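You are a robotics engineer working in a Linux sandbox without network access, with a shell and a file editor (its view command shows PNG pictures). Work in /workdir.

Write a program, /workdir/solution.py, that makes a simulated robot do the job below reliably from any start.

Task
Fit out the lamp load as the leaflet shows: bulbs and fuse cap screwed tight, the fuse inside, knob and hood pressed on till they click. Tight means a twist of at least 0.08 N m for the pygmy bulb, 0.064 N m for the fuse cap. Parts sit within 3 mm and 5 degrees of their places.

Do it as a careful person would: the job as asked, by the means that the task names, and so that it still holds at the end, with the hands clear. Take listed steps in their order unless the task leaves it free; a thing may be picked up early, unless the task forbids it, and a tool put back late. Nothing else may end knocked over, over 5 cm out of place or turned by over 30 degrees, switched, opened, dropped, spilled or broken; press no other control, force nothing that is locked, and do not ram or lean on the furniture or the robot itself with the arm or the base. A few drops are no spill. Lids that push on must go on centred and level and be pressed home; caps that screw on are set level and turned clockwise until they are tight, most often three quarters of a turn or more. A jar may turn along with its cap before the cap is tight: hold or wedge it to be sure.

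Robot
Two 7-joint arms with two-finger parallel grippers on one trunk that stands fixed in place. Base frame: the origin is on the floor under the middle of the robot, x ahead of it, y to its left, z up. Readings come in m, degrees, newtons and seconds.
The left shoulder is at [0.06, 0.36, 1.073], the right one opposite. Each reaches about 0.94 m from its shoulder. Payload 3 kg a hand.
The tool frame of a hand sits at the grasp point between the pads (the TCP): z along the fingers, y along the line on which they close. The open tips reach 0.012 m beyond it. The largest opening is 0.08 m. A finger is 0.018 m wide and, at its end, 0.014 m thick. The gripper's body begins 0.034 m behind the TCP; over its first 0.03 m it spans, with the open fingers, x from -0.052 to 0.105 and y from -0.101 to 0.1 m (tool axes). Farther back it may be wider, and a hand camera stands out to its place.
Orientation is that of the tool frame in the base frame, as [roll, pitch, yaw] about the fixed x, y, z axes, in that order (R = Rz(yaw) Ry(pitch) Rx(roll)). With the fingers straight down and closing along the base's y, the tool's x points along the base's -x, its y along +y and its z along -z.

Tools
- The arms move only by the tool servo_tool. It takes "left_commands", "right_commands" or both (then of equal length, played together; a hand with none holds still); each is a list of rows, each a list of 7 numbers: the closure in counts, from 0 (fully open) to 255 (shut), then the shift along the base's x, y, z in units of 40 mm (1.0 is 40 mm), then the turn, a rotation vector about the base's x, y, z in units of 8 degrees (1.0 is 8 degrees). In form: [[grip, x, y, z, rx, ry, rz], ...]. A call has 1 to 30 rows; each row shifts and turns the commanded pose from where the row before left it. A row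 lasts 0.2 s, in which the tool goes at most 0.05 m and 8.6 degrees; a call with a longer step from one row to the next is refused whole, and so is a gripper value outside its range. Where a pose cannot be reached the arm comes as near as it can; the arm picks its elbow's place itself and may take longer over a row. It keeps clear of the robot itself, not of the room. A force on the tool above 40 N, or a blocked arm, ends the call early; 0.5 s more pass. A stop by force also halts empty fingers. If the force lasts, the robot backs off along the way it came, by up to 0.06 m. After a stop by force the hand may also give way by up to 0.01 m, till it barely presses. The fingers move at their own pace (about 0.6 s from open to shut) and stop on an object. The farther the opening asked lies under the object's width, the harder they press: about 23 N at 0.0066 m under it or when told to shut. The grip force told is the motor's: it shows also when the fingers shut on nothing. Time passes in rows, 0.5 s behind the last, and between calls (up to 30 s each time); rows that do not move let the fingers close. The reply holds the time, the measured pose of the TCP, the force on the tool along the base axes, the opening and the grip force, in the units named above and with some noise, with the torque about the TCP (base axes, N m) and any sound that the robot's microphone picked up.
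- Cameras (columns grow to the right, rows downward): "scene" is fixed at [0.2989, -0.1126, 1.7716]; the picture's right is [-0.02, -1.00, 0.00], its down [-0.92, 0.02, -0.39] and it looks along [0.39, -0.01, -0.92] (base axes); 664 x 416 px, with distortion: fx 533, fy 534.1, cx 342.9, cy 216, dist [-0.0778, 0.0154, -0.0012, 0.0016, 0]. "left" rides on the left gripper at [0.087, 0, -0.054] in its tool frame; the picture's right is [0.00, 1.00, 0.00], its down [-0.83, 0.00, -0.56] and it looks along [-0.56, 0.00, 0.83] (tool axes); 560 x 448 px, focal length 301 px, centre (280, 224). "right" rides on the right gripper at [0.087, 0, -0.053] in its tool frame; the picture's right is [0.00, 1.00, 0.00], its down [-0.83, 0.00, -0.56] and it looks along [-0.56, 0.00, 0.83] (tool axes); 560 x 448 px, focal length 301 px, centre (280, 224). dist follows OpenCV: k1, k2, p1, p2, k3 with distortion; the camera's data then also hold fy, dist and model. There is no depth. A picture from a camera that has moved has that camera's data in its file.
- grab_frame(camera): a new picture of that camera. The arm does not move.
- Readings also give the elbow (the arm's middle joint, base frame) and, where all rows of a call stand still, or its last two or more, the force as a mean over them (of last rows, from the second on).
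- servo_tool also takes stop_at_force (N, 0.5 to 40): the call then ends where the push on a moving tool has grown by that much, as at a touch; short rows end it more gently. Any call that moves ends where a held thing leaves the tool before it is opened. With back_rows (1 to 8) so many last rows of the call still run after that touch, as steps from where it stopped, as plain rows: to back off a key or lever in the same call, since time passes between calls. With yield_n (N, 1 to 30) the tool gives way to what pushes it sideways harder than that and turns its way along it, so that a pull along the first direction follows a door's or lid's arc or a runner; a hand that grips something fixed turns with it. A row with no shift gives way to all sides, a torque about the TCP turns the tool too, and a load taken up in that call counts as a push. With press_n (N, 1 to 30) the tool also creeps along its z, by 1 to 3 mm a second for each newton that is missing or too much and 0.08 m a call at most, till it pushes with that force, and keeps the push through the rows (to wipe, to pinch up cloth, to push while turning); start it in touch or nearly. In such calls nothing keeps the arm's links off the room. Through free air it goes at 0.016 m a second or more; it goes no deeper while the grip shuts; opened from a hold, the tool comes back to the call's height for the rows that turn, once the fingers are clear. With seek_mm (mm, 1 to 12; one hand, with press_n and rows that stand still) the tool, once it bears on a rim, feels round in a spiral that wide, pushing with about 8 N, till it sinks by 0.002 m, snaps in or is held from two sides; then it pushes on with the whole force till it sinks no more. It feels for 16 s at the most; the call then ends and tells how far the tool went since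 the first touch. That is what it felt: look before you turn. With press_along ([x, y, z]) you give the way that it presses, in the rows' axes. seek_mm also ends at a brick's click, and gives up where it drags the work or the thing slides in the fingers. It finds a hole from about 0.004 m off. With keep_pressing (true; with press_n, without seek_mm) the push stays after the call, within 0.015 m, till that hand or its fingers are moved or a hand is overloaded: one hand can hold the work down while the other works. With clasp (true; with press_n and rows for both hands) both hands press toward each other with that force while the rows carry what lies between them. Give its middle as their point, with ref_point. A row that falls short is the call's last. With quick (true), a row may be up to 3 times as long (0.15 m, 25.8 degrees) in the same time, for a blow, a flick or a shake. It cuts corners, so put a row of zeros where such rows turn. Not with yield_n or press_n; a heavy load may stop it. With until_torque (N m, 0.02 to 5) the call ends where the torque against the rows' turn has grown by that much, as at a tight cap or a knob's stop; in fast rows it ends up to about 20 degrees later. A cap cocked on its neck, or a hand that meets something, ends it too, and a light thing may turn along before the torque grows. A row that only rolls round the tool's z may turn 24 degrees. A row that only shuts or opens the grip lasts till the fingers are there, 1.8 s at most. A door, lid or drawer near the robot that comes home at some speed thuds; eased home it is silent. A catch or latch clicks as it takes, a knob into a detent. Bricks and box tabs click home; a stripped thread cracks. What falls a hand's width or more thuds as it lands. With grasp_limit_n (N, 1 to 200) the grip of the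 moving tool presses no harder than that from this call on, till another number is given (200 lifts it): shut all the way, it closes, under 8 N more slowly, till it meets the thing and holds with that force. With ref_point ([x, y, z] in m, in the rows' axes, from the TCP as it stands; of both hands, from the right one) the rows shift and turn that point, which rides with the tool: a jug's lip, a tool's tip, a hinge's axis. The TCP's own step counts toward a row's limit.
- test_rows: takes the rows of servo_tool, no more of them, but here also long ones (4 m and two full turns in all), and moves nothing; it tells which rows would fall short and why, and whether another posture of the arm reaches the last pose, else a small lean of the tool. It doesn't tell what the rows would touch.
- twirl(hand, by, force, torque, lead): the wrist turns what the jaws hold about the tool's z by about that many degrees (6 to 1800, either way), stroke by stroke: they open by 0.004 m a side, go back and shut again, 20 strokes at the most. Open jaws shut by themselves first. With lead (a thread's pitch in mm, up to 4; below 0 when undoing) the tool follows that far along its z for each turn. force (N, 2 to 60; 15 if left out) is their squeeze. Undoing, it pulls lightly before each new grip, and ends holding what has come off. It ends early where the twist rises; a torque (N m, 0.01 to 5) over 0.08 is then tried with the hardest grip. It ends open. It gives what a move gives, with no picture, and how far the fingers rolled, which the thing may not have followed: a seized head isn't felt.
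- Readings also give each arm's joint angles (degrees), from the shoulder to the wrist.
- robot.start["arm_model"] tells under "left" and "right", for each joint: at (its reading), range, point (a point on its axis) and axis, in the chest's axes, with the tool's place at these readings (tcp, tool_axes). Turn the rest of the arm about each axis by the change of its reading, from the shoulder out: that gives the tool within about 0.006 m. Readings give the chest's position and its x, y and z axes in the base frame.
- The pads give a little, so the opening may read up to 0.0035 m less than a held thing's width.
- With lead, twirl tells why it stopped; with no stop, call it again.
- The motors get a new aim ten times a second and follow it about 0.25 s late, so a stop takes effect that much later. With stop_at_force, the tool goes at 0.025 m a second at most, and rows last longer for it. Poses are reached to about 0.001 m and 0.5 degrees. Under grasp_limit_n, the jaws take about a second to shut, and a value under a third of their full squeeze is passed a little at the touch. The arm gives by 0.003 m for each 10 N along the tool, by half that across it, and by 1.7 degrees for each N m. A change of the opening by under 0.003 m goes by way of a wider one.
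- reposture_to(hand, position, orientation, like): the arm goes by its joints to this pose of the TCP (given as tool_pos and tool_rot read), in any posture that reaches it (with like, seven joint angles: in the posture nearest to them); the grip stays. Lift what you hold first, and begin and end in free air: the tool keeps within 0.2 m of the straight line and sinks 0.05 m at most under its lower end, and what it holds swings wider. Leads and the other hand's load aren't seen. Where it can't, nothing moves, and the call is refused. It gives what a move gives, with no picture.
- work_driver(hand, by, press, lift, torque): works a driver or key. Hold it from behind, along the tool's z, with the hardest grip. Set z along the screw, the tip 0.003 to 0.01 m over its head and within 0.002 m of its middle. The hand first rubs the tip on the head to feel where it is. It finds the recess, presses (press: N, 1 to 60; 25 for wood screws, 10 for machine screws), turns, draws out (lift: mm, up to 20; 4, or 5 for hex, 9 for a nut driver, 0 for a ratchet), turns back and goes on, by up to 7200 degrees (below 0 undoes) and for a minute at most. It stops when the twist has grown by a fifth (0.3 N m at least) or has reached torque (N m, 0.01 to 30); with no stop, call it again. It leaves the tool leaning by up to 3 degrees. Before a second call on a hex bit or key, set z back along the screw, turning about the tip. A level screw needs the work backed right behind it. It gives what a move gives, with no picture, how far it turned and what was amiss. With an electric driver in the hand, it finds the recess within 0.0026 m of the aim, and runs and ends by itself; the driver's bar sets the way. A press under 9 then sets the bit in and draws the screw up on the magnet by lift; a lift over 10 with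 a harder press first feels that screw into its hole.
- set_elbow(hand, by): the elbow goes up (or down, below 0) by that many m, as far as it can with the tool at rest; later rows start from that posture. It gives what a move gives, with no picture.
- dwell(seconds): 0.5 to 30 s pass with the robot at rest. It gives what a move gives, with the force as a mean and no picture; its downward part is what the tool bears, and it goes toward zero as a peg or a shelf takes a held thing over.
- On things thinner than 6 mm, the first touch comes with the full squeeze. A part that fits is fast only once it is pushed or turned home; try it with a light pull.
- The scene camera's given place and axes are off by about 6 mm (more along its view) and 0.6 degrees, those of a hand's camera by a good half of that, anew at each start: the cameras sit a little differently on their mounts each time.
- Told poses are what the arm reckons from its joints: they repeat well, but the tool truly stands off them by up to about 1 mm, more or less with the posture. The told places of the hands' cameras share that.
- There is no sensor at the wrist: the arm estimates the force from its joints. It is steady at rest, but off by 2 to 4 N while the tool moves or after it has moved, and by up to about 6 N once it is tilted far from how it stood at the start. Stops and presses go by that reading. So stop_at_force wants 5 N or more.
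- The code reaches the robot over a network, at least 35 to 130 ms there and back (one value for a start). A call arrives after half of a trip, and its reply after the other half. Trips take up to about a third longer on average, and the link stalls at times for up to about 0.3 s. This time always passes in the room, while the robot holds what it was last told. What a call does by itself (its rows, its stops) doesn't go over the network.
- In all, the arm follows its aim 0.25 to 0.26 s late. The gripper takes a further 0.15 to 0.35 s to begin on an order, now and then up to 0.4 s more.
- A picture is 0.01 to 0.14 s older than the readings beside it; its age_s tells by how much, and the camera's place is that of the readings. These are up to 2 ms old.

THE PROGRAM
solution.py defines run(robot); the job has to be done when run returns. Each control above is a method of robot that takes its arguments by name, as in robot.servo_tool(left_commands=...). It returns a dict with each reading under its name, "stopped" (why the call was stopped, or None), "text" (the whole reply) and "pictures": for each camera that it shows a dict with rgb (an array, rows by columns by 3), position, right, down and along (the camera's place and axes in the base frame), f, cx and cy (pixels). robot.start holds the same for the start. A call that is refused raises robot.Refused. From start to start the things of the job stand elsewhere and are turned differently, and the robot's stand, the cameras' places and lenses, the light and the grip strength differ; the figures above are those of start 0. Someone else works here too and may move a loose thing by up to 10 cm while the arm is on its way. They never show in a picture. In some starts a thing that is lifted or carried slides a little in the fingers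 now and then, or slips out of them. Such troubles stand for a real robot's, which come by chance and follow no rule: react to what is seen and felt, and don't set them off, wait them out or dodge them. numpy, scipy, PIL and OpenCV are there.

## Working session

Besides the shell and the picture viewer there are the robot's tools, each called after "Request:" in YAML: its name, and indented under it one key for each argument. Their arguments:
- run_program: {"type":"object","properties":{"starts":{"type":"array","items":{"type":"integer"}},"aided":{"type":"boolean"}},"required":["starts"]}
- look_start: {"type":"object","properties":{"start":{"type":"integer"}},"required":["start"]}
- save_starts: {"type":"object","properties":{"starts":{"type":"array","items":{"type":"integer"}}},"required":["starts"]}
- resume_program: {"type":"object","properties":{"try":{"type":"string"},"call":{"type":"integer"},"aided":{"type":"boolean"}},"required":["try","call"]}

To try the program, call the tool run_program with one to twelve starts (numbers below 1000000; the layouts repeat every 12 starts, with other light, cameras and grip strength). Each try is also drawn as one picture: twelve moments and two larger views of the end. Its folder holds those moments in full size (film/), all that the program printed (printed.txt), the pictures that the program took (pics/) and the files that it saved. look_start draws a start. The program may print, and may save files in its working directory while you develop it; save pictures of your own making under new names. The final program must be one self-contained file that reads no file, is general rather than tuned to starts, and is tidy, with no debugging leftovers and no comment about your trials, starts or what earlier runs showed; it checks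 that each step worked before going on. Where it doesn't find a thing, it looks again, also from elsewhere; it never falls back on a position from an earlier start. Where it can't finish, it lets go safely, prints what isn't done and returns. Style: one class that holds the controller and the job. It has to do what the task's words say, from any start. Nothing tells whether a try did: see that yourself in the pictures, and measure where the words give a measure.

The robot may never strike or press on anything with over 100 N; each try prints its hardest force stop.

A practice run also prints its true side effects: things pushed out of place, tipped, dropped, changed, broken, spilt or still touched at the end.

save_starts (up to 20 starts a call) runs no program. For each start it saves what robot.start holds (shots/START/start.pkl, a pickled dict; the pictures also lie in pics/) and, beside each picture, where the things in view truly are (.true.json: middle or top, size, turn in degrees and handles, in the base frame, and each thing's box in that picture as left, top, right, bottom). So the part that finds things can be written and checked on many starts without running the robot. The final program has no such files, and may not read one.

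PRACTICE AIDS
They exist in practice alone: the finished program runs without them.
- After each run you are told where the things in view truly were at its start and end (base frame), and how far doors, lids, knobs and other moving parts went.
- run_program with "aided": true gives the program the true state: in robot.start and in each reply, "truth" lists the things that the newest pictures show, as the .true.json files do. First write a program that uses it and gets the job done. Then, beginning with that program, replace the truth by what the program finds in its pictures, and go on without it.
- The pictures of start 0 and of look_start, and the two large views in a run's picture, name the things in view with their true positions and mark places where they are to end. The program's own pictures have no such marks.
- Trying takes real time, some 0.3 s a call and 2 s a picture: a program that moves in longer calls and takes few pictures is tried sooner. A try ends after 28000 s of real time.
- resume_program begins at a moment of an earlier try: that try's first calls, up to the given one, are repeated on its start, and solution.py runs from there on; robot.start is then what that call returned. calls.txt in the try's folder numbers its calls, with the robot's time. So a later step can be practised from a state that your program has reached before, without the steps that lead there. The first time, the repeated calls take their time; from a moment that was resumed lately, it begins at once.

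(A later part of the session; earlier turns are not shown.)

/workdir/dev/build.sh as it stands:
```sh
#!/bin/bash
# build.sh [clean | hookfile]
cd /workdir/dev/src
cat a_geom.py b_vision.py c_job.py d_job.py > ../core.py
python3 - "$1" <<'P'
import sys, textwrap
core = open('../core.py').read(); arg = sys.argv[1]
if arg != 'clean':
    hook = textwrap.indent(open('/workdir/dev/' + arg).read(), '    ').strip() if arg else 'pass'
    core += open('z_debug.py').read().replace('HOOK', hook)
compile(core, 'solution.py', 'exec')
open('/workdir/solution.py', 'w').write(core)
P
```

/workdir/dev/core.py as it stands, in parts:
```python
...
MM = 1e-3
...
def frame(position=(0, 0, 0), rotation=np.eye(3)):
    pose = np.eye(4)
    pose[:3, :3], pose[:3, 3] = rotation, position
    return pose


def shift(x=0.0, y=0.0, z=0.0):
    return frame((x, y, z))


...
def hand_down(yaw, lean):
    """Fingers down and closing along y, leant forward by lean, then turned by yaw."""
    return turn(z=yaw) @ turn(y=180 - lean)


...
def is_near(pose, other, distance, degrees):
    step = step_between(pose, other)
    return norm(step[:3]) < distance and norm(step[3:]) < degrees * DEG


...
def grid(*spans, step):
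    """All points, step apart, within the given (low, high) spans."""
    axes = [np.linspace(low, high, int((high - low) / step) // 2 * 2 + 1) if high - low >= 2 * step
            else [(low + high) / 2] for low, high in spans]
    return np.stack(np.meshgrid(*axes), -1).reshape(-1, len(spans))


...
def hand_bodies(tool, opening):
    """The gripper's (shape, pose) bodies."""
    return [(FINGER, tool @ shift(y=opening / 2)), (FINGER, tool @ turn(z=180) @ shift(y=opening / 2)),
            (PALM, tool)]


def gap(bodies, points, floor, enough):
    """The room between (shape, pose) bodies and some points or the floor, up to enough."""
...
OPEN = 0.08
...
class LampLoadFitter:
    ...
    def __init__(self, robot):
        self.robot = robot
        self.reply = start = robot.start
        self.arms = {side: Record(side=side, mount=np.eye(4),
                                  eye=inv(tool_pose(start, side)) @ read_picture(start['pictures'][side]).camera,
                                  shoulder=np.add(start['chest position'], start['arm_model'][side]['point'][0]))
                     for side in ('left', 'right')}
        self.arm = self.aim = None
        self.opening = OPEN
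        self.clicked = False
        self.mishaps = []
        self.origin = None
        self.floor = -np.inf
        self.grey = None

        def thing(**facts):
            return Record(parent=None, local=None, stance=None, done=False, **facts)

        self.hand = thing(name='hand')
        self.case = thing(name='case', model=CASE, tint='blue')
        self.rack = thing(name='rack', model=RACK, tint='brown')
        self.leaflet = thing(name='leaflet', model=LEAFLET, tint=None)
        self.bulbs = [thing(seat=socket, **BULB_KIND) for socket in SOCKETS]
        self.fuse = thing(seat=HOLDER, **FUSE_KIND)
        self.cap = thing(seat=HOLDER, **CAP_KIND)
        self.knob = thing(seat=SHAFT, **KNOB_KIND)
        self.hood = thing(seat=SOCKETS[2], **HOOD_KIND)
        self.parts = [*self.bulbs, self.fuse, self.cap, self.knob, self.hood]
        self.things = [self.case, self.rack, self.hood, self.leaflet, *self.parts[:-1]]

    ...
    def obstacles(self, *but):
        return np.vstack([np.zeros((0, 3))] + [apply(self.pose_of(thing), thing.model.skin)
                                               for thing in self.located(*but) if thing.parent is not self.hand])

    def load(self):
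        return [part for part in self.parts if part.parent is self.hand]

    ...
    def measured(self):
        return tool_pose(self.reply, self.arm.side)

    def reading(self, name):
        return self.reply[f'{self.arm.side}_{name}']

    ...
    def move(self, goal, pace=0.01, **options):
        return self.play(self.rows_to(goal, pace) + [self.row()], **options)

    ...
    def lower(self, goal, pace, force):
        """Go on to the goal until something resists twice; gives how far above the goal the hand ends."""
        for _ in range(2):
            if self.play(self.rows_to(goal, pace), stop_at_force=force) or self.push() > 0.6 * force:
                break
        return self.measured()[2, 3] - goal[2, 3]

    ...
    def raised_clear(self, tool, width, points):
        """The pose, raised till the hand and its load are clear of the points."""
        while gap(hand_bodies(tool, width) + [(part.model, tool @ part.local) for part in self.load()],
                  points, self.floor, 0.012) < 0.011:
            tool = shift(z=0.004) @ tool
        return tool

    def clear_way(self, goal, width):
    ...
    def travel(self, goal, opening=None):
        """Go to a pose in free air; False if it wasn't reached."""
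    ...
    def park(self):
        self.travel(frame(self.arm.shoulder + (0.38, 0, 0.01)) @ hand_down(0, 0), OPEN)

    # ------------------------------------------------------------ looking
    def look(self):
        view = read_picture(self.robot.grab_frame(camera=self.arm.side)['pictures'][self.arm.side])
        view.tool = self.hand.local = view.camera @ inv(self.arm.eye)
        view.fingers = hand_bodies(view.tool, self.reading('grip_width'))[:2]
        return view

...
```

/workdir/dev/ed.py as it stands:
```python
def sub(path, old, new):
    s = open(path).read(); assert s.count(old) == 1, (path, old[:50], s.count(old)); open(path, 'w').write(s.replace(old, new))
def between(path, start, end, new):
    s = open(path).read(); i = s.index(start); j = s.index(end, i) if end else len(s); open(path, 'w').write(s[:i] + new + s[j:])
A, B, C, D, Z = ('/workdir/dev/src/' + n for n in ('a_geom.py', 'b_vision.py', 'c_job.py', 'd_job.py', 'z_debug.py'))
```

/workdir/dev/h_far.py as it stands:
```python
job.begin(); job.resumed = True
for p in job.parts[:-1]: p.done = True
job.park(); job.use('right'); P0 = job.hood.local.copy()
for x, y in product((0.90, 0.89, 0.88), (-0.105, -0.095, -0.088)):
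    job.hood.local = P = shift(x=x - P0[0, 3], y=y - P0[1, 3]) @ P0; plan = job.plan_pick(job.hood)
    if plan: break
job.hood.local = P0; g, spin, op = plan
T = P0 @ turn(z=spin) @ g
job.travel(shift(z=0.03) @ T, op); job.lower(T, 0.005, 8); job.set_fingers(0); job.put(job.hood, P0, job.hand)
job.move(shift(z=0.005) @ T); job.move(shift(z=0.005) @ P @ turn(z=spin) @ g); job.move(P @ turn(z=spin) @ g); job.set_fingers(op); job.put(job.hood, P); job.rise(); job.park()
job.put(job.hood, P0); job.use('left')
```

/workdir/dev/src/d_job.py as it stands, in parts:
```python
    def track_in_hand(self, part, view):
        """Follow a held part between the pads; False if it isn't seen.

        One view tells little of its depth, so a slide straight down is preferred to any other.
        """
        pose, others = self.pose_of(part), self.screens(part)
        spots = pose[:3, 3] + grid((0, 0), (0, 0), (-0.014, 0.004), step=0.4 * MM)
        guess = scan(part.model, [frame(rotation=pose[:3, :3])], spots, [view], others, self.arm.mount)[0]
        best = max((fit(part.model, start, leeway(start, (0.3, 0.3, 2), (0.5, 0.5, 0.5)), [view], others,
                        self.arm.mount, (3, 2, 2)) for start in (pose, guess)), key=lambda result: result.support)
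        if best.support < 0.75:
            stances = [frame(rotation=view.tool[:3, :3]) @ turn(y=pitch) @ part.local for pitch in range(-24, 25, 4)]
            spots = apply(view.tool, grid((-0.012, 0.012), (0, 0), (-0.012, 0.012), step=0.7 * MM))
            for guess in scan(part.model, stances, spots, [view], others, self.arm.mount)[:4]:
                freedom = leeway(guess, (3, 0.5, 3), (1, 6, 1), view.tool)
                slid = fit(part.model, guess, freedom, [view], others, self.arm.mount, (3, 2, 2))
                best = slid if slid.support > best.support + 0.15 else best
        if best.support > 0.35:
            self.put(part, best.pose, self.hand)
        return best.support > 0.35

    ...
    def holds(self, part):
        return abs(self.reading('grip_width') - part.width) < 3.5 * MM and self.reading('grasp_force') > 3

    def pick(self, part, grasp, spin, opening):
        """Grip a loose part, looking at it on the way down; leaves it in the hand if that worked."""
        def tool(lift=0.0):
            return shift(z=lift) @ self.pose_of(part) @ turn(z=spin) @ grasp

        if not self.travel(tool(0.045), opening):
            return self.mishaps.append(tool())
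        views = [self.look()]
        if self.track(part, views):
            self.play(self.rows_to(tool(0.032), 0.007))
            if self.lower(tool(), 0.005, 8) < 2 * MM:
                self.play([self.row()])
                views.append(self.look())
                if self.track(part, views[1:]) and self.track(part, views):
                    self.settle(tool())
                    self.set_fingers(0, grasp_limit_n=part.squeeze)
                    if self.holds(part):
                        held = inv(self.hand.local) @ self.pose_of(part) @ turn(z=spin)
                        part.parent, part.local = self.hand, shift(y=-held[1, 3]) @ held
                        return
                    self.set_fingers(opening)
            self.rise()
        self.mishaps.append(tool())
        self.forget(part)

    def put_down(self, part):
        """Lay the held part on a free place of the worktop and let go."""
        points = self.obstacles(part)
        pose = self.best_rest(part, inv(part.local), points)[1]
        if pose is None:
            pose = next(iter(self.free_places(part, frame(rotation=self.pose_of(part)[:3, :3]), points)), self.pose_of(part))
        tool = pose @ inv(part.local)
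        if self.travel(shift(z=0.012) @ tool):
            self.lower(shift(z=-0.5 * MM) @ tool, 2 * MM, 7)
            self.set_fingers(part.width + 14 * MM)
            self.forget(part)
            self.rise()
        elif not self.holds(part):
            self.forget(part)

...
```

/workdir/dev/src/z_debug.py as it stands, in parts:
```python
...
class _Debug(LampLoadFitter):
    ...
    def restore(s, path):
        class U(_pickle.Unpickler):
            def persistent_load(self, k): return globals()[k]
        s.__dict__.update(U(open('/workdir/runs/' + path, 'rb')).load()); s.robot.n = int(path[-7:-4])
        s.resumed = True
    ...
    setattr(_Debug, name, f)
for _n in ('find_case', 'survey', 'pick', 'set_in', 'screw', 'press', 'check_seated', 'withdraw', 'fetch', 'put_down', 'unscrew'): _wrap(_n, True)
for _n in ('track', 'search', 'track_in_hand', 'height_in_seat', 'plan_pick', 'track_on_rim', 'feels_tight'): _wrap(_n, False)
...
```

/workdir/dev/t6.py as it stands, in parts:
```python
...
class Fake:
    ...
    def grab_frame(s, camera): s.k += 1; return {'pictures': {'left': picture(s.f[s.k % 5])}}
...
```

```bash
cd /workdir/runs; for f in $(grep -l ">> put_down" */log.txt); do echo $f; grep -A3 ">> put_down" $f | cut -c1-170; done | head -90; grep -h "track_in_hand" 037_start35/log.txt | cut -c1-190 | awk 'NR%3==1'
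```

```text
026_start35/log.txt
>> put_down hood #314 585s wall 904
   #315 591s servo24  (653.7 108.7 834.8) 47/-1 F -1.6 -1.0 6.2 Mz 0.17 w52.8 43.1 off -0.3 -0.6 3.6|-0.2 -0.8 -0.6 
   #316 596s servo23  (560.3 210.9 1040.1) -1/-0 F 0.3 1.6 -0.4 Mz -0.1 w79.8 0.1 off 0.4 0.9 -2.9|0.3 1.2 -0.2 
END 596s wall 921 [True, True, True, np.True_, True, np.True_, False]
026_start39/log.txt
>> put_down hood #465 796s wall 1328
   #466 802s servo21  (653.7 109.5 822.8) 31/-2 F -1.4 0.3 3.2 Mz 0.0 w52.8 34.7 off -1.2 -0.2 1.0|0.7 0.1 -1.3 
   #467 803s servo7 {'stop_at_force': 7} (653.6 109.6 822.4) 32/-2 F -2.2 -0.2 3.3 Mz -0.13 w52.8 34.5 off -1.3 -0.1 13.1|0.7 -0.2 -1.4 ["stopped in row 3 (left hand): th
   #468 804s servo7 {'stop_at_force': 7} (653.3 109.9 821.9) 32/-1 F -0.7 0.9 2.3 Mz -0.02 w52.8 35.3 off -1.7 0.2 12.5|0.4 -0.3 -1.0 ["stopped in row 3 (left hand): the 
026_start41/log.txt
>> put_down hood #246 476s wall 716
   #247 482s servo24  (653.9 107.7 826.6) 42/-0 F -1.5 1.7 7.2 Mz 0.07 w52.8 24.6 off -1.0 -1.1 1.4|-0.2 -0.2 -0.1 
   #248 484s servo7 {'stop_at_force': 7} (652.6 107.8 822.9) 42/-0 F -1.0 0.0 4.8 Mz 0.11 w52.8 24.8 off -2.3 -1.0 10.2|-0.2 -0.4 -0.2 ["stopped in row 5 (left hand): the
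   #249 485s servo1  (654.9 108.7 822.3) 42/-0 F 1.7 1.8 3.2 Mz -0.02 w66.9 0.1 off 2.3 0.9 -0.6|0.3 0.3 0.1 
027_start35/log.txt
>> put_down hood #42 128s wall 142
   #43 132s servoR19  (637.8 -13.8 821.6) 50/-59 F -0.3 1.0 -1.4 Mz 0.1 w52.8 43.1 off 0.3 0.1 0.2|-0.1 0.4 0.3 
   #44 134s servoR7 {'stop_at_force': 7} (637.7 -13.7 810.0) 50/-59 F -0.3 0.1 1.8 Mz 0.09 w52.8 43.1 off 0.2 0.2 1.1|-0.2 0.2 0.3 
   #45 135s servoR1  (637.8 -13.7 808.6) 50/-59 F 0.6 0.8 0.8 Mz 0.01 w66.9 0.1 off 0.3 0.2 -0.3|-0.2 0.2 0.2 
029_start33/log.txt
>> put_down knob #228 488s wall 596
   #229 490s servo11  (666.4 61.4 768.6) -5/-20 F 0.2 -0.9 1.1 Mz 0.0 E(368 342 1179) w23.8 21.1 off -0.1 0.1 -0.2|-0.2 0.1 -0.3 
   #230 492s servo7 {'stop_at_force': 7} (666.1 61.4 756.9) -5/-20 F 1.2 0.1 2.0 Mz 0.07 E(370 340 1172) w23.8 21.0 off -0.4 0.1 0.6|-0.2 0.1 -0.2 
   #231 494s servo1  (666.1 61.5 756.8) -5/-20 F 1.4 0.6 1.7 Mz 0.03 E(370 340 1172) w37.8 0.0 off -0.4 0.2 0.5|-0.2 0.1 -0.2 
--
>> put_down knob #250 534s wall 644
   #251 536s servo7  (666.0 61.7 768.6) 5/-20 F 1.0 0.2 0.5 Mz 0.05 E(363 357 1194) w24.1 20.9 off -0.2 0.3 0.7|0.1 0.1 0.1 
   #252 538s servo7 {'stop_at_force': 7} (665.7 60.9 755.1) 5/-20 F 0.5 -0.4 1.2 Mz 0.08 E(366 354 1187) w24.1 21.0 off -0.5 -0.5 -0.3|0.1 0.1 0.1 
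   #253 540s servo1  (666.5 61.2 755.5) 5/-20 F 0.4 -0.1 0.6 Mz 0.06 E(366 354 1186) w38.0 0.1 off 0.3 -0.2 0.1|0.1 0.1 -0.4 
--
>> put_down knob #274 581s wall 689
   #275 583s servo7  (665.4 61.0 768.6) 5/-20 F -0.1 1.3 1.5 Mz -0.06 E(364 360 1193) w23.8 21.2 off -0.3 -0.5 0.1|-0.1 0.0 0.2 
   #276 585s servo7 {'stop_at_force': 7} (665.6 61.3 756.4) 5/-20 F -0.4 0.2 2.4 Mz 0.04 E(367 357 1185) w23.8 21.4 off -0.1 -0.2 0.4|-0.0 -0.1 0.2 
   #277 586s servo1  (665.6 61.5 755.2) 5/-20 F 0.0 -0.5 1.0 Mz -0.03 E(367 357 1185) w37.8 0.0 off -0.1 -0.0 -0.8|-0.0 -0.1 0.2 
--
>> put_down knob #296 626s wall 737
   #297 628s servo7  (666.2 61.0 767.7) 5/-20 F 2.8 -0.1 -0.1 Mz -0.17 E(365 364 1189) w23.9 20.9 off 0.3 -0.5 -0.1|0.1 0.2 -0.2 
   #298 630s servo7 {'stop_at_force': 7} (665.8 60.4 756.1) 5/-20 F 2.5 0.3 1.2 Mz -0.19 E(368 361 1182) w23.9 20.7 off -0.1 -1.1 0.8|0.1 0.2 -0.2 ["stopped in row 7 (lef
   #299 631s servo1 {'stop_at_force': 7} (665.8 61.8 755.8) 6/-19 F 2.1 -0.8 2.4 Mz -0.2 E(367 361 1184) w23.9 21.1 off -0.1 0.3 0.5|-0.0 -0.4 0.3 
--
>> put_down knob #321 679s wall 792
   #322 681s servo7  (667.7 60.9 770.0) -20/-20 F 0.6 0.6 0.7 Mz 0.06 E(378 311 1131) w24.1 20.9 off -0.5 0.2 0.3|0.0 0.1 0.1 
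   #323 683s servo7 {'stop_at_force': 7} (667.7 61.2 757.6) -20/-20 F 1.8 1.9 0.4 Mz 0.08 E(378 309 1124) w24.1 21.3 off -0.5 0.5 0.4|0.0 0.1 0.1 
   #324 684s servo1  (667.8 61.2 756.7) -20/-20 F 2.0 1.8 -0.2 Mz 0.05 E(379 309 1123) w38.1 0.1 off -0.4 0.5 -0.5|0.0 0.0 0.1 
--
>> put_down knob #343 724s wall 836
   #344 726s servo7  (668.3 60.8 769.9) -20/-20 F 1.9 0.2 0.9 Mz -0.02 E(378 311 1127) w24.1 21.0 off -0.1 0.1 0.1|0.2 0.1 -0.1 
   #345 728s servo7 {'stop_at_force': 7} (668.4 60.6 757.2) -20/-20 F 0.8 0.4 2.0 Mz 0.13 E(379 309 1120) w24.1 21.8 off 0.0 -0.1 -0.1|0.2 0.1 -0.1 
   #346 729s servo1  (668.3 60.6 757.2) -20/-20 F 0.8 0.3 1.2 Mz 0.08 E(379 309 1120) w38.0 0.0 off -0.1 -0.1 -0.1|0.2 0.1 -0.1 
--
>> put_down knob #365 769s wall 878
   #366 772s servo7  (668.4 60.7 769.8) -20/-20 F 0.8 0.7 0.3 Mz -0.02 E(378 312 1129) w24.1 21.3 off 0.0 0.0 0.1|0.0 0.1 -0.2 
   #367 773s servo7 {'stop_at_force': 7} (668.0 60.6 757.2) -20/-20 F 1.3 0.5 0.9 Mz 0.04 E(379 309 1122) w24.1 20.9 off -0.4 -0.1 -0.0|0.0 0.1 -0.2 
   #368 775s servo1  (668.0 60.7 757.2) -20/-20 F 1.1 0.9 0.7 Mz 0.04 E(379 309 1122) w38.1 0.1 off -0.4 0.0 -0.0|0.0 0.1 -0.2 
--
>> put_down knob #387 822s wall 930
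   #388 824s servo7  (668.5 60.2 769.7) -20/-20 F 1.8 -0.3 2.3 Mz -0.07 E(378 311 1128) w24.1 21.0 off 0.1 -0.4 0.1|-0.1 0.2 -0.0 
   #389 826s servo7 {'stop_at_force': 7} (668.5 60.3 757.8) -20/-20 F 1.9 0.0 3.5 Mz 0.01 E(380 311 1120) w24.1 21.0 off 0.1 -0.3 0.7|-0.0 0.2 -0.0 
   #390 827s servo1  (668.7 60.3 756.6) -20/-20 F 1.9 0.0 1.8 Mz 0.01 E(380 311 1119) w38.0 0.1 off 0.3 -0.3 -0.5|-0.0 0.2 -0.0 
--
>> put_down knob #409 866s wall 970
   #410 868s servo7  (665.9 61.6 768.2) 5/-20 F 1.8 -0.3 1.4 Mz 0.0 E(366 367 1186) w23.9 20.9 off -0.3 0.0 -0.1|0.1 0.3 0.1 
   #411 870s servo7 {'stop_at_force': 7} (665.9 61.7 756.2) 5/-20 F 0.7 0.4 2.0 Mz 0.1 E(369 365 1179) w23.9 20.9 off -0.3 0.1 0.4|0.1 0.3 0.1 
   #412 871s servo1  (665.8 61.8 755.2) 5/-21 F 0.7 0.4 0.6 Mz 0.1 E(369 365 1178) w38.0 0.1 off -0.4 0.2 -0.6|0.1 0.3 -0.4 
--
>> put_down knob #432 911s wall 1011
   #433 913s servo7  (667.0 61.1 768.3) 5/-20 F 1.5 1.3 0.5 Mz -0.04 E(367 368 1184) w24.1 20.4 off 0.4 -0.2 0.1|0.1 0.2 -0.1 
   #434 915s servo7 {'stop_at_force': 7} (666.3 61.6 755.9) 5/-20 F 2.4 1.1 3.2 Mz 0.01 E(369 366 1177) w24.1 20.9 off -0.3 0.3 0.2|0.0 0.1 -0.1 
   #435 916s servo1  (666.3 61.6 755.9) 5/-20 F 2.7 1.2 2.4 Mz -0.02 E(369 366 1177) w38.0 0.0 off -0.3 0.3 0.2|0.1 0.2 -0.2 
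--
>> put_down knob #454 955s wall 1052
   #455 957s servo7  (666.5 61.3 768.3) 5/-20 F 0.9 0.5 1.7 Mz -0.09 E(367 369 1185) w23.9 21.0 off 0.0 0.0 -0.1|0.2 -0.1 0.1 
   #456 959s servo7 {'stop_at_force': 7} (666.5 61.5 756.1) 5/-20 F 1.7 0.7 1.7 Mz -0.05 E(369 366 1177) w23.9 20.8 off 0.0 0.2 0.2|0.3 -0.1 0.1 
   #457 960s servo1  (666.4 61.5 756.1) 5/-20 F 1.6 0.8 1.6 Mz -0.03 E(369 366 1177) w38.0 0.1 off -0.1 0.2 0.2|0.3 -0.1 0.1 
029_start34/log.txt
>> put_down bulb #123 247s wall 319
   #124 251s servo15  (671.3 -21.3 796.4) 4/-30 F -0.1 0.8 1.0 Mz 0.13 E(367 311 1173) w25.6 13.1 off 0.4 -0.0 0.4|0.2 -0.3 0.0 
   #125 253s servo7 {'stop_at_force': 7} (671.3 -21.6 783.1) 4/-30 F -0.7 1.4 1.7 Mz 0.26 E(370 312 1162) w25.6 12.9 off 0.4 -0.3 -0.4|0.1 -0.2 -0.0 
   #126 254s servo1  (671.3 -21.7 783.2) 4/-30 F -0.9 1.6 1.9 Mz 0.21 E(370 312 1163) w39.6 0.0 off 0.4 -0.4 -0.3|0.1 -0.2 -0.0 
--
>> put_down bulb #147 298s wall 379
   #148 305s servo28  (656.2 -55.8 769.6) -20/160 F -0.3 -0.3 0.1 Mz 0.26 E(378 333 1141) w24.8 16.0 off -0.1 -0.5 0.7|-0.0 -0.2 0.4 
   #149 307s servo7 {'stop_at_force': 7} (656.7 -55.3 757.2) -20/160 F -0.2 -0.7 0.1 Mz 0.22 E(380 330 1133) w24.8 15.7 off 0.4 -0.0 0.8|-0.1 -0.3 0.4 
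   #150 308s servo1  (656.3 -55.3 757.3) -20/160 F -0.7 -0.3 -0.2 Mz 0.16 E(380 331 1134) w39.8 0.0 off 0.0 -0.0 0.9|-0.1 -0.3 -0.1 
029_start36/log.txt
>> put_down knob #245 529s wall 634
   #246 532s servo13  (664.7 61.6 768.4) 5/-20 F 1.0 -0.5 0.9 Mz 0.0 E(359 347 1203) w23.8 36.4 off -0.4 0.4 0.6|-0.1 -0.1 -0.1 
   #247 534s servo7 {'stop_at_force': 7} (664.9 61.1 755.7) 5/-20 F 0.1 -0.5 1.8 Mz 0.09 E(363 344 1195) w23.8 36.1 off -0.2 -0.1 0.4|-0.1 -0.1 -0.1 
   #248 536s servo1  (664.9 61.1 755.7) 5/-20 F 0.2 -0.6 1.9 Mz 0.06 E(363 344 1195) w38.6 0.1 off -0.2 -0.1 0.4|-0.1 -0.1 -0.1 
 track_in_hand bulb -> True 0.92/112 0.92/112 (817.2 15.5 816.6) h22.1 t0.3 inhand (15.3 -0.0 41.3) h-0.0 t160.2 err(0.3 0.6 -0.5) true yaw -59.0 tilt 0 rel(-0.7 -0.7 -16.6) 
 track_in_hand bulb -> True 0.86/114 0.87/114 (816.9 15.6 806.5) h22.1 t0.2 inhand (15.2 -0.1 41.2) h0.0 t160.3 err(-0.1 -0.4 -0.6) true yaw -59.0 tilt 0 rel(-0.3 0.2 -16.4) 
 track_in_hand bulb -> True 0.84/119 0.85/115 (818.0 60.2 816.1) h-39.9 t0.3 inhand (15.0 -0.0 40.9) h-0.2 t159.8 err(0.9 0.2 -1.0) true yaw -121.0 tilt 0 rel(-0.6 0.1 -15.6) 
 track_in_hand fuse -> True 0.95/48 0.95/48 (769.2 120.2 798.8) h-22.5 t0.2 inhand (6.0 -0.1 31.0) h0.0 t169.8 err(0.1 0.3 -0.5) true yaw -72.0 tilt 1 rel(-0.4 -0.1 -15.4) 
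 track_in_hand fuse cap -> True 0.96/139 0.96/139 (768.1 120.7 797.5) h23.7 t0.3 inhand (8.7 -0.0 22.5) h0.0 t159.2 err(-0.9 -0.3 -0.2) true yaw -59.0 tilt 1 rel(0.9 0.2 -10.6) 
 track_in_hand knob -> True 0.95/101 0.95/106 (762.5 5.1 798.5) h-12.4 t0.1 inhand (5.1 0.1 18.0) h0.0 t165.1 err(0.4 0.1 -0.8) true yaw -78.0 tilt 0 rel(-0.7 0.0 -9.1) 
 track_in_hand hood -> True 1.00/132 1.00/132 (815.8 59.5 785.9) h-92.4 t0.0 inhand (31.7 -0.0 67.4) h0.0 t134.9 err(-0.2 -0.5 -0.1) true yaw -92.0 tilt 0 rel(-0.7 -24.9 -29.9) 
```

```bash
cd /workdir/dev; cat > h_x.py <<'P'
job.restore('039_start35/state_044.pkl'); job.reply = robot.start
for k in range(12):
    job.move(shift(z=0.003) @ job.aim); r = job.robot.grab_frame(camera='right')
    print([(t['centre'], t['tilt'], t['yaw']) for t in r['truth'] if t['name'] == 'amber hood'], job.reading('tool_pos'), job.reading('contact_force'), job.reading('grip_width'), job.reading('grasp_force'))
return
P
./build.sh h_x.py; sed -n '/>> pick hood #34/,/>> withdraw/p' /workdir/runs/039_start35/log.txt | cut -c1-200;  sed -n '/>> pick hood #3/,/>> survey/p' /workdir/runs/027_start35/log.txt | cut -c1-200 | head -30
```

```text
>> pick hood #34 113s wall 140
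   #35 117s servoR16  (825.9 -112.3 855.0) 50/6 F -0.1 1.0 -0.4 Mz -0.02 E(338 -229 1183) w66.9 0.1 off 0.4 -0.4 0.8|0.0 0.4 -0.3 
   #36 grab_frame
 track hood -> True 0.97/157 0.97/157 (891.0 -105.1 739.2) h6.1 t0.1  err(1.9 -0.1 -0.8) true yaw 6.0 tilt 0 
   #37 118s servoR2  (826.4 -111.9 841.2) 49/6 F 0.8 0.5 -0.5 Mz 0.19 E(340 -223 1171) w66.9 0.0 off 0.2 0.1 0.1|-0.0 0.7 -0.3 
   #38 120s servoR7 {'stop_at_force': 8} (826.5 -112.3 809.6) 50/6 F -0.3 0.9 -1.0 Mz 0.09 E(339 -203 1139) w66.9 0.0 off 0.3 -0.3 0.5|-0.0 0.3 0.0 
   #39 121s servoR1  (826.5 -112.3 809.4) 50/6 F -0.2 0.1 0.0 Mz 0.12 E(339 -203 1139) w66.9 0.1 off 0.3 -0.3 0.3|-0.1 0.3 -0.0 
   #40 grab_frame
 track hood -> True 0.92/200 0.92/200 (890.7 -104.5 739.2) h6.4 t0.0  err(1.7 0.5 -0.8) true yaw 6.0 tilt 0 
 track hood -> True 0.94/357 0.94/357 (890.8 -104.7 739.3) h6.4 t0.1  err(1.8 0.4 -0.7) true yaw 6.0 tilt 0 
   #41 122s servoR2  (826.5 -112.3 809.5) 50/6 F 0.3 0.2 0.0 Mz 0.1 E(339 -203 1139) w66.9 0.0 off 0.4 -0.4 0.3|-0.0 0.3 -0.3 
   #42 123s servoR2  (826.5 -112.4 809.4) 50/7 F 0.9 1.1 -0.8 Mz 0.01 E(339 -204 1139) w66.9 0.0 off 0.4 -0.5 0.2|-0.0 0.3 0.2 
   #43 124s servoR2  (825.8 -111.7 809.4) 50/7 F 0.4 0.9 0.0 Mz -0.04 E(339 -203 1139) w66.9 0.0 off -0.4 0.2 0.2|-0.0 0.3 0.2 
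   #44 126s servoR1 {'grasp_limit_n': 200} (825.8 -111.9 809.0) 50/7 F 1.1 1.8 -0.5 Mz 0.01 E(339 -202 1138) w52.8 43.0 off -0.4 0.0 -0.2|-0.0 0.3 0.2 
>> withdraw  #44 126s wall 153
>> pick hood #34 117s wall 133
   #35 121s servoR16  (825.5 -112.4 854.7) 50/6 F 1.1 1.0 1.3 Mz -0.02 w66.9 0.1 off -0.1 -0.6 0.5|-0.2 0.1 -0.0 
   #36 grab_frame
 track hood -> True 0.95/157 0.95/157 (891.3 -104.7 739.3) h6.3 t0.1  err(1.3 0.3 -0.7) true yaw 6.0 tilt 0 
   #37 122s servoR2  (826.8 -112.2 841.0) 50/7 F 0.8 1.6 -0.3 Mz 0.03 w66.9 0.0 off 0.2 -0.4 -0.2|-0.2 0.1 0.0 
   #38 124s servoR7 {'stop_at_force': 8} (826.7 -111.5 809.4) 50/7 F 0.7 1.5 0.4 Mz -0.01 w66.9 0.0 off 0.1 0.3 0.2|-0.2 0.1 0.1 
   #39 125s servoR1  (826.8 -111.9 809.1) 50/7 F 0.8 1.4 -0.5 Mz 0.02 w66.9 0.1 off 0.2 -0.1 -0.1|-0.2 0.1 0.0 
   #40 grab_frame
 track hood -> True 0.93/200 0.93/200 (891.2 -105.0 739.5) h6.0 t0.1  err(1.3 0.1 -0.5) true yaw 6.0 tilt 0 
 track hood -> True 0.93/358 0.93/358 (891.2 -105.0 739.4) h6.0 t0.1  err(1.3 0.1 -0.6) true yaw 6.0 tilt 0 
   #41 126s servoR2  (826.8 -111.9 809.1) 50/7 F 0.8 1.7 -0.7 Mz 0.02 w66.9 0.1 off 0.1 -0.2 -0.4|-0.2 0.0 0.3 
   #42 128s servoR1 {'grasp_limit_n': 200} (826.7 -111.9 809.5) 50/7 F -0.2 0.7 0.6 Mz 0.04 w52.8 42.9 off 0.0 -0.2 0.0|-0.2 0.0 0.3 
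>> withdraw  #42 128s wall 142
>> put_down hood #42 128s wall 142
   #43 132s servoR19  (637.8 -13.8 821.6) 50/-59 F -0.3 1.0 -1.4 Mz 0.1 w52.8 43.1 off 0.3 0.1 0.2|-0.1 0.4 0.3 
   #44 134s servoR7 {'stop_at_force': 7} (637.7 -13.7 810.0) 50/-59 F -0.3 0.1 1.8 Mz 0.09 w52.8 43.1 off 0.2 0.2 1.1|-0.2 0.2 0.3 
   #45 135s servoR1  (637.8 -13.7 808.6) 50/-59 F 0.6 0.8 0.8 Mz 0.01 w66.9 0.1 off 0.3 0.2 -0.3|-0.2 0.2 0.2 
   #46 137s servoR5  (637.8 -14.2 853.6) 50/-59 F 0.2 1.7 0.4 Mz -0.04 w66.9 0.1 off 0.3 -0.3 -0.3|-0.1 0.1 0.3 
   #47 141s servoR20  (524.0 -236.3 1004.5) 21/-23 F 1.3 0.9 -0.4 Mz 0.1 w79.8 0.0 off 74.1 159.7 -78.5|-4.6 -20.4 -22.9 ['the right forearm leant on something, up to 98 N', 'hardest press of base, tr
>> survey hood #47 141s wall 155
```

Request:
resume_program:
  try: "039_start35"
  call: 44
  aided: true

```text
start 35: the program ran to its end; ended at 139 s after 24 calls; force stops 0; side effects: load hood is still touched; picture: runs/041_start35/film.png
truly, at the start (base frame, m): slim fuse middle [0.843, 0.196, 0.76], turned -91.0 degrees; pygmy bulb middle [0.702, 0.199, 0.771], turned -91.0 degrees; pygmy bulb middle [0.749, 0.198, 0.771], turned -91.0 degrees; pygmy bulb middle [0.796, 0.197, 0.771], turned -91.0 degrees; fuse cap middle [0.684, 0.086, 0.753], turned -103.0 degrees; cream knob middle [0.712, 0.008, 0.749], turned -88.0 degrees; amber hood middle [0.809, -0.099, 0.78], turned 6.0 degrees; soldering iron middle [0.66, 0.5, 0.802], turned 0.0 degrees; iron cord middle [0.658, 0.429, 0.767]; iron rest middle [0.671, 0.5, 0.789], turned -90.0 degrees; bulb rack middle [0.772, 0.198, 0.748], turned -91.0 degrees; lamp load case middle [0.795, 0.06, 0.772], turned -90.0 degrees; brass wool middle [0.7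, 0.6, 0.783], slid to -0.0 (shut 0.0, open 0.012); brass wool pot middle [0.7, 0.6, 0.775], turned -90.0 degrees
truly, at the end (base frame, m): slim fuse middle [0.843, 0.196, 0.76], turned -91.0 degrees; pygmy bulb middle [0.702, 0.199, 0.771], turned -91.0 degrees; pygmy bulb middle [0.749, 0.198, 0.771], turned -91.0 degrees; pygmy bulb middle [0.796, 0.197, 0.771], turned -91.0 degrees; fuse cap middle [0.684, 0.086, 0.753], turned -103.0 degrees; cream knob middle [0.712, 0.008, 0.749], turned -88.0 degrees; amber hood middle [0.888, -0.105, 0.81], turned 6.0 degrees; lamp load case middle [0.795, 0.06, 0.772], turned -90.0 degrees; film capacitor middle [1.083, -0.1, 0.839], turned -80.0 degrees; film capacitor middle [1.083, -0.038, 0.839], turned -108.0 degrees; film capacitor middle [1.083, -0.098, 0.923], turned -107.0 degrees; leaflet middle [0.87, -0.384, 0.873], turned -88.0 degrees; film capacitor middle [1.094, -0.069, 0.839], turned -94.0 degrees; heat sink middle [1.091, -0.09, 0.759], turned -90.0 degrees; top drawer unit drawer middle [0.833, 0.06, 0.623], slid to 0.0 (shut 0.0, open 0.485); film capacitor middle [1.095, -0.067, 0.923], turned -121.0 degrees
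truly, parts that move: brass wool slides from 0 (shut) to 12 (open) mm: -0 at the start, -0 to -0 on the way, -0 at the end; top drawer unit drawer slides from 0 (shut) to 485 (open) mm: 0 at the start, 0 to 0 on the way, 0 at the end
[([0.889, -0.105, 0.783], 0, 6.0)] [0.8258, -0.1119, 0.812] [0.4, 0.8, -0.4] 0.0528 43.4
[([0.888, -0.105, 0.78], 0, 6.0)] [0.8258, -0.1116, 0.8153] [0.3, 1.6, -0.8] 0.0528 43.2
[([0.888, -0.105, 0.782], 0, 6.0)] [0.8258, -0.1119, 0.8178] [1.8, 1.2, -2.0] 0.0528 43.3
[([0.888, -0.105, 0.785], 0, 6.0)] [0.8256, -0.1117, 0.8206] [1.0, 1.6, -1.6] 0.0528 42.5
[([0.889, -0.105, 0.789], 0, 6.0)] [0.8262, -0.1112, 0.824] [0.7, 1.0, -2.0] 0.0528 43.1
[([0.888, -0.105, 0.792], 0, 6.0)] [0.826, -0.1115, 0.8269] [0.4, 1.5, -1.7] 0.0528 42.9
[([0.888, -0.105, 0.794], 0, 6.0)] [0.8256, -0.1116, 0.8297] [0.8, 1.1, -1.4] 0.0528 42.7
[([0.888, -0.105, 0.797], 0, 6.0)] [0.8259, -0.112, 0.8328] [1.1, 0.7, -0.4] 0.0528 43.3
[([0.888, -0.105, 0.801], 0, 6.0)] [0.8258, -0.112, 0.8361] [0.6, 1.3, -1.8] 0.0528 42.9
[([0.888, -0.105, 0.803], 0, 6.0)] [0.8258, -0.1121, 0.8388] [0.4, 1.9, -1.2] 0.0528 42.9
[([0.889, -0.105, 0.807], 0, 6.0)] [0.8261, -0.112, 0.842] [-0.8, 0.4, -2.1] 0.0528 43.2
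[([0.888, -0.105, 0.81], 0, 6.0)] [0.8259, -0.1119, 0.8447] [0.6, -0.2, -2.1] 0.0528 43.4
```

```bash
cd /workdir/runs; python3 - <<'P'
import glob,re
nom={'bulb':(-18.5,-12),'fuse cap':(-12,-6.5),'fuse':(-17,-13.5),'knob':(-11.5,-7),'hood':(-31.5,-28)}
n=0;starts=set()
for f in sorted(glob.glob('*/log.txt')):
    if int(f[:3])<17 or f[:3] in('028','029'): continue
    first=False
    for l in open(f):
        if l.startswith('>> pick'): first=True; tag=l.strip()
        m=re.match(r' track_in_hand (.*?) -> (\w+).*rel\((\S+) (\S+) (\S+)\)',l)
        if m and first:
            first=False;n+=1;starts.add(f.split('_')[1])
            lo,hi=nom[m.group(1)]
            if not lo<float(m.group(5))<hi: print(f.split('/')[0],tag[:28],l[14:].strip()[-135:])
        if 'left the tool' in l: print(f.split('/')[0],tag[:28],'LEFT TOOL')
print(n,len(starts))
P
```

```text
018_start6 >> pick fuse #77 129s wall 1 90/46 (765.3 119.3 806.4) h-20.4 t0.3 inhand (5.1 -0.0 30.6) h-0.1 t170.3 err(0.4 0.3 -1.9) true yaw -108.0 tilt 0 rel(-0.3 -0.3 -13.4)
018_start6 >> pick hood #156 223s wall  200 (816.8 59.4 853.0) h-90.5 t0.4 inhand (22.0 -0.1 67.8) h-0.2 t149.8 err(-0.0 -1.4 -2.0) true yaw -90.0 tilt 0 rel(-0.3 -13.9 -27.7)
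018_start9 >> pick fuse #84 134s wall 1 0.85/44 (766.2 118.2 806.7) h-19.9 t0.2 inhand (5.5 0.1 30.1) h-0.2 t169.8 err(1.2 0.1 -1.6) true yaw -101.0 tilt 0 rel(-1.2 0.2 -13.3)
019_start1 >> pick bulb #13 37s wall 48  0.89/106 (816.3 16.3 816.6) h22.2 t0.1 inhand (15.3 0.1 41.9) h-0.0 t160.3 err(0.3 0.2 1.5) true yaw -54.0 tilt 0 rel(-0.5 -0.2 -19.2)
019_start1 >> pick bulb #68 157s wall 1 88/110 (817.0 101.7 817.8) h29.0 t0.1 inhand (15.2 -0.0 41.3) h-0.0 t160.3 err(-0.1 -0.4 1.7) true yaw -58.0 tilt 0 rel(-0.2 0.2 -18.8)
020_start21 >> pick fuse #80 139s wall 2 .93/43 (764.5 115.2 806.3) h-20.2 t0.0 inhand (5.2 0.0 30.7) h-0.3 t169.9 err(0.4 -0.8 -2.0) true yaw -101.0 tilt 0 rel(-0.2 0.8 -13.4)
020_start23 >> pick bulb #39 81s wall 13 0.92/107 (816.6 104.2 810.5) h30.0 t0.8 inhand (17.2 -0.3 46.5) h0.1 t159.7 err(-0.6 0.5 0.5) true yaw -47.0 tilt 2 rel(0.8 -0.8 -23.1)
020_start25 >> pick bulb #13 42s wall 78 2 0.95/122 (816.4 15.6 818.6) h21.9 t0.3 inhand (14.8 0.1 41.2) h0.1 t160.2 err(-0.8 -0.4 2.6) true yaw -64.0 tilt 0 rel(0.8 0.5 -19.4)
020_start25 >> pick bulb #36 73s wall 11 .97/120 (816.1 103.2 819.0) h29.4 t0.3 inhand (14.4 -0.1 41.8) h-0.3 t160.0 err(-1.1 -0.8 2.0) true yaw -56.0 tilt 0 rel(1.9 1.3 -19.2)
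020_start25 >> pick bulb #57 102s wall 1 0.90/123 (816.2 59.3 818.8) h-42.2 t0.3 inhand (14.6 0.2 41.2) h0.0 t159.8 err(-0.7 0.5 2.8) true yaw -109.0 tilt 0 rel(1.2 -0.8 -19.5)
020_start25 >> pick fuse cap #109 167s w  0.97/147 (764.5 117.4 825.0) h17.8 t0.7 inhand (8.6 0.2 22.4) h-0.3 t159.1 err(-1.4 -0.5 2.4) true yaw -28.0 tilt 0 rel(1.3 0.6 -13.0)
020_start25 >> pick knob #136 202s wall  0 0.94/110 (765.0 2.4 808.7) h-10.5 t0.3 inhand (5.2 0.0 18.0) h-0.3 t165.3 err(-1.1 0.4 1.5) true yaw -88.0 tilt 0 rel(0.7 -0.3 -11.5)
020_start25 >> pick hood #168 237s wall  LEFT TOOL
020_start25 >> pick hood #187 261s wall  66/161 (815.7 58.8 856.9) h-89.8 t0.5 inhand (21.3 -0.0 68.1) h-0.1 t150.0 err(-0.6 0.5 1.9) true yaw -90.0 tilt 1 rel(0.9 -15.9 -31.6)
020_start26 >> pick bulb #13 42s wall 84  0.92/121 (815.7 15.2 812.4) h21.8 t0.1 inhand (15.9 0.0 44.0) h0.0 t160.1 err(-0.3 1.2 -0.7) true yaw -54.0 tilt 0 rel(0.3 -1.2 -19.2)
020_start26 >> pick fuse cap #117 183s w 0.91/142 (764.7 118.3 818.5) h17.8 t1.0 inhand (8.9 0.1 25.9) h-0.1 t159.4 err(-0.1 0.4 -1.2) true yaw -11.0 tilt 0 rel(0.6 -0.2 -12.9)
023_start25 >> pick bulb #13 50s wall 85  0.96/120 (816.3 15.7 819.5) h21.9 t0.3 inhand (15.0 -0.0 41.1) h0.1 t160.0 err(-0.8 -0.3 2.4) true yaw -53.0 tilt 0 rel(0.9 0.3 -19.3)
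023_start25 >> pick bulb #69 185s wall 3 0.95/122 (815.4 102.9 818.9) h29.2 t0.0 inhand (14.9 0.0 41.4) h-0.0 t160.1 err(-0.6 -0.1 2.8) true yaw -56.0 tilt 0 rel(0.7 0.0 -19.9)
023_start25 >> pick bulb #117 315s wall  0.94/121 (815.0 59.6 818.8) h-38.7 t0.5 inhand (14.7 0.1 42.0) h0.0 t160.0 err(-0.8 -0.4 1.7) true yaw -106.0 tilt 0 rel(1.2 0.2 -19.3)
023_start25 >> pick fuse #187 479s wall  0.99/51 (764.6 118.0 810.6) h-21.4 t0.1 inhand (7.7 0.1 30.0) h-0.2 t165.2 err(-0.4 -0.0 2.3) true yaw -118.0 tilt 1 rel(0.6 0.2 -17.6)
023_start25 >> pick fuse cap #207 507s w 0.97/173 (764.4 117.8 825.4) h24.6 t0.5 inhand (8.7 -0.0 22.2) h-0.3 t159.1 err(-1.6 -0.1 2.8) true yaw -21.0 tilt 0 rel(1.3 0.1 -13.3)
023_start25 >> pick knob #262 642s wall  8 0.96/128 (760.9 3.2 809.0) h-11.3 t0.4 inhand (5.0 -0.0 18.2) h0.0 t165.2 err(-1.2 -0.8 1.8) true yaw -89.0 tilt 0 rel(1.0 0.7 -11.9)
023_start25 >> pick hood #288 673s wall  3/157 (813.0 60.9 857.1) h-91.1 t0.1 inhand (21.9 -0.1 68.3) h-0.2 t149.9 err(-1.0 -0.0 2.1) true yaw -91.0 tilt 0 rel(0.7 -15.3 -32.1)
025_start30 >> pick knob #157 369s wall  1 0.96/101 (765.1 2.4 805.5) h-10.4 t0.1 inhand (4.1 0.0 16.4) h-0.3 t165.4 err(-0.9 0.3 -1.7) true yaw -34.0 tilt 0 rel(1.0 -0.3 -6.4)
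025_start30 >> pick hood #180 400s wall  5/163 (816.3 60.8 853.2) h-90.4 t0.4 inhand (21.4 -0.2 67.5) h-0.3 t150.3 err(-0.5 0.0 -1.8) true yaw -91.0 tilt 0 rel(0.6 -15.0 -27.3)
026_start33 >> pick bulb #36 89s wall 18 95/106 (817.7 103.8 815.9) h30.4 t0.2 inhand (15.8 -0.0 42.9) h-0.1 t160.3 err(0.7 -0.3 -0.2) true yaw -48.0 tilt 0 rel(-1.1 0.1 -18.6)
026_start37 >> pick fuse cap #116 207s w 7 0.95/137 (765.8 118.4 822.2) h21.5 t0.4 inhand (8.9 0.1 23.9) h0.1 t159.4 err(-0.2 0.5 0.5) true yaw -23.0 tilt 1 rel(0.2 -0.6 -12.6)
026_start42 >> pick fuse #89 168s wall 2 89/43 (765.5 116.8 806.3) h-20.1 t0.2 inhand (5.2 -0.0 30.7) h-0.1 t170.0 err(-0.4 -0.2 -2.0) true yaw -108.0 tilt 0 rel(0.5 0.0 -13.5)
026_start44 >> pick hood #161 264s wall  /130 (816.8 60.0 853.9) h-89.8 t0.4 inhand (21.9 -0.1 68.3) h-0.2 t149.7 err(-0.5 -1.0 -2.1) true yaw -90.0 tilt 0 rel(0.8 -14.5 -28.0)
030_start39 >> pick fuse #191 465s wall  76/53 (772.8 118.4 806.2) h-32.9 t0.1 inhand (13.2 -0.1 28.3) h0.1 t154.9 err(1.8 -0.6 -2.1) true yaw -109.0 tilt 0 rel(-1.8 0.6 -13.5)
030_start46 >> pick bulb #66 175s wall 2 93/109 (816.9 101.8 813.9) h29.1 t0.4 inhand (15.5 -0.0 43.3) h-0.0 t160.2 err(-0.3 -0.3 -0.2) true yaw -47.0 tilt 0 rel(0.4 0.4 -18.9)
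030_start46 >> pick hood #282 649s wall  LEFT TOOL
030_start54 >> pick bulb #70 175s wall 2 .93/107 (816.7 103.7 812.8) h29.0 t0.4 inhand (16.0 -0.2 44.2) h0.0 t160.4 err(0.6 0.8 -0.3) true yaw -48.0 tilt 1 rel(-0.7 -1.0 -19.8)
037_start45 >> pick fuse #198 483s wall  .90/46 (770.8 119.4 806.7) h-22.8 t0.4 inhand (5.5 0.1 30.4) h-0.2 t170.3 err(0.9 -0.6 -1.6) true yaw -103.0 tilt 1 rel(-1.2 1.0 -13.5)
037_start58 >> pick bulb #117 310s wall  .86/111 (817.1 58.0 811.8) h-39.2 t0.1 inhand (16.4 0.1 45.2) h-0.3 t159.8 err(0.1 -0.9 -0.2) true yaw -116.0 tilt 0 rel(0.3 1.0 -20.9)
037_start59 >> pick bulb #124 323s wall  LEFT TOOL
037_start59 >> pick fuse #220 529s wall  .94/47 (767.6 119.2 806.2) h-21.8 t0.1 inhand (5.4 -0.1 30.2) h-0.4 t169.8 err(-0.4 0.2 -2.1) true yaw -72.0 tilt 0 rel(0.4 -0.2 -12.8)
384 53
```

```bash
cd /workdir/dev; python3 - <<'P'
import sys; sys.path.insert(0,'/workdir/dev')
from ed import *
sub(C, '''        """The pose, raised till the hand and its load are clear of the points."""
        while gap(hand_bodies(tool, width) + [(part.model, tool @ part.local) for part in self.load()],
                  points, self.floor, 0.012) < 0.011:
            tool = shift(z=0.004) @ tool
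        return tool
''', '''        """The pose, raised till the hand and its load, even if that sags, are clear of the points."""
        def bodies():
            return hand_bodies(tool, width) + [(part.model, shift(z=-sag * part.model.size[2]) @ tool @ part.local)
                                               for part in self.load() for sag in (0, 0.15)]

        while gap(bodies(), points, self.floor, 0.012) < 0.011:
            tool = shift(z=0.004) @ tool
        return tool
''')
sub(C, '''        self.travel(frame(self.arm.shoulder + (0.38, 0, 0.01)) @ hand_down(0, 0), OPEN)
''', '''        """Take the hand up and back; the way aside goes by the joints, lest the elbow swing out to the wall."""
        rest = self.arm.shoulder + (0.38, 0, 0.01)
        self.travel(frame((rest[0] + 0.1, self.aim[1, 3], rest[2])) @ hand_down(0, 0), OPEN)
        try:
            self.reply = self.robot.reposture_to(hand=self.arm.side, position=rest.tolist(),
                                                 orientation=[180, 0, 180], like=self.arm.posture)
            self.aim = self.measured()
        except self.robot.Refused:
            self.travel(frame(rest) @ hand_down(0, 0))
''')
sub(C, '''Record(side=side, mount=np.eye(4),
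''', '''Record(side=side, mount=np.eye(4), posture=list(start[f'{side}_joint angles']),
''')
sub(D, '''grid((0, 0), (0, 0), (-0.014, 0.004), step=0.4 * MM)''', '''grid((0, 0), (0, 0), (-max(0.014, 0.4 * part.width), 0.004), step=0.4 * MM)''')
sub(D, '''                        part.parent, part.local = self.hand, shift(y=-held[1, 3]) @ held
                        return
''', '''                        part.parent, part.local = self.hand, shift(y=-held[1, 3]) @ held
                        if part is not self.hood or self.lift_hood():
                            return
''')
sub(D, '''    def put_down(self, part):
''', '''    def lift_hood(self):
        """Lift the hood, which is tall enough to slide far and still be held; False if it did and was set back."""
        start, held = self.aim, self.hood.local
        self.move(self.raised_clear(start, self.hood.width, self.obstacles()), 0.015)
        if not self.holds(self.hood):
            return False
        if self.track_in_hand(self.hood, self.look()) and is_near(held, self.hood.local, 6 * MM, 5):
            return True
        self.lower(start, 2 * MM, 7)
        return False

    def put_down(self, part):
''')
sub(D, '''        if self.travel(shift(z=0.012) @ tool):
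            self.lower(shift''', '''        if self.travel(shift(z=0.03) @ tool):
            self.lower(shift''')
sub(D, '-max(0.014, 0.4 * part.width)', '-0.55 * max(part.width, 0.025)')
P
grep -n "0.55 \* max" src/d_job.py; sed -i "s/'put_down', 'unscrew')/'put_down', 'lift_hood')/" src/z_debug.py; ./build.sh h_far.py
```

```text
8:        spots = pose[:3, 3] + grid((0, 0), (0, 0), (-0.55 * max(part.width, 0.025), 0.004), step=0.4 * MM)
```

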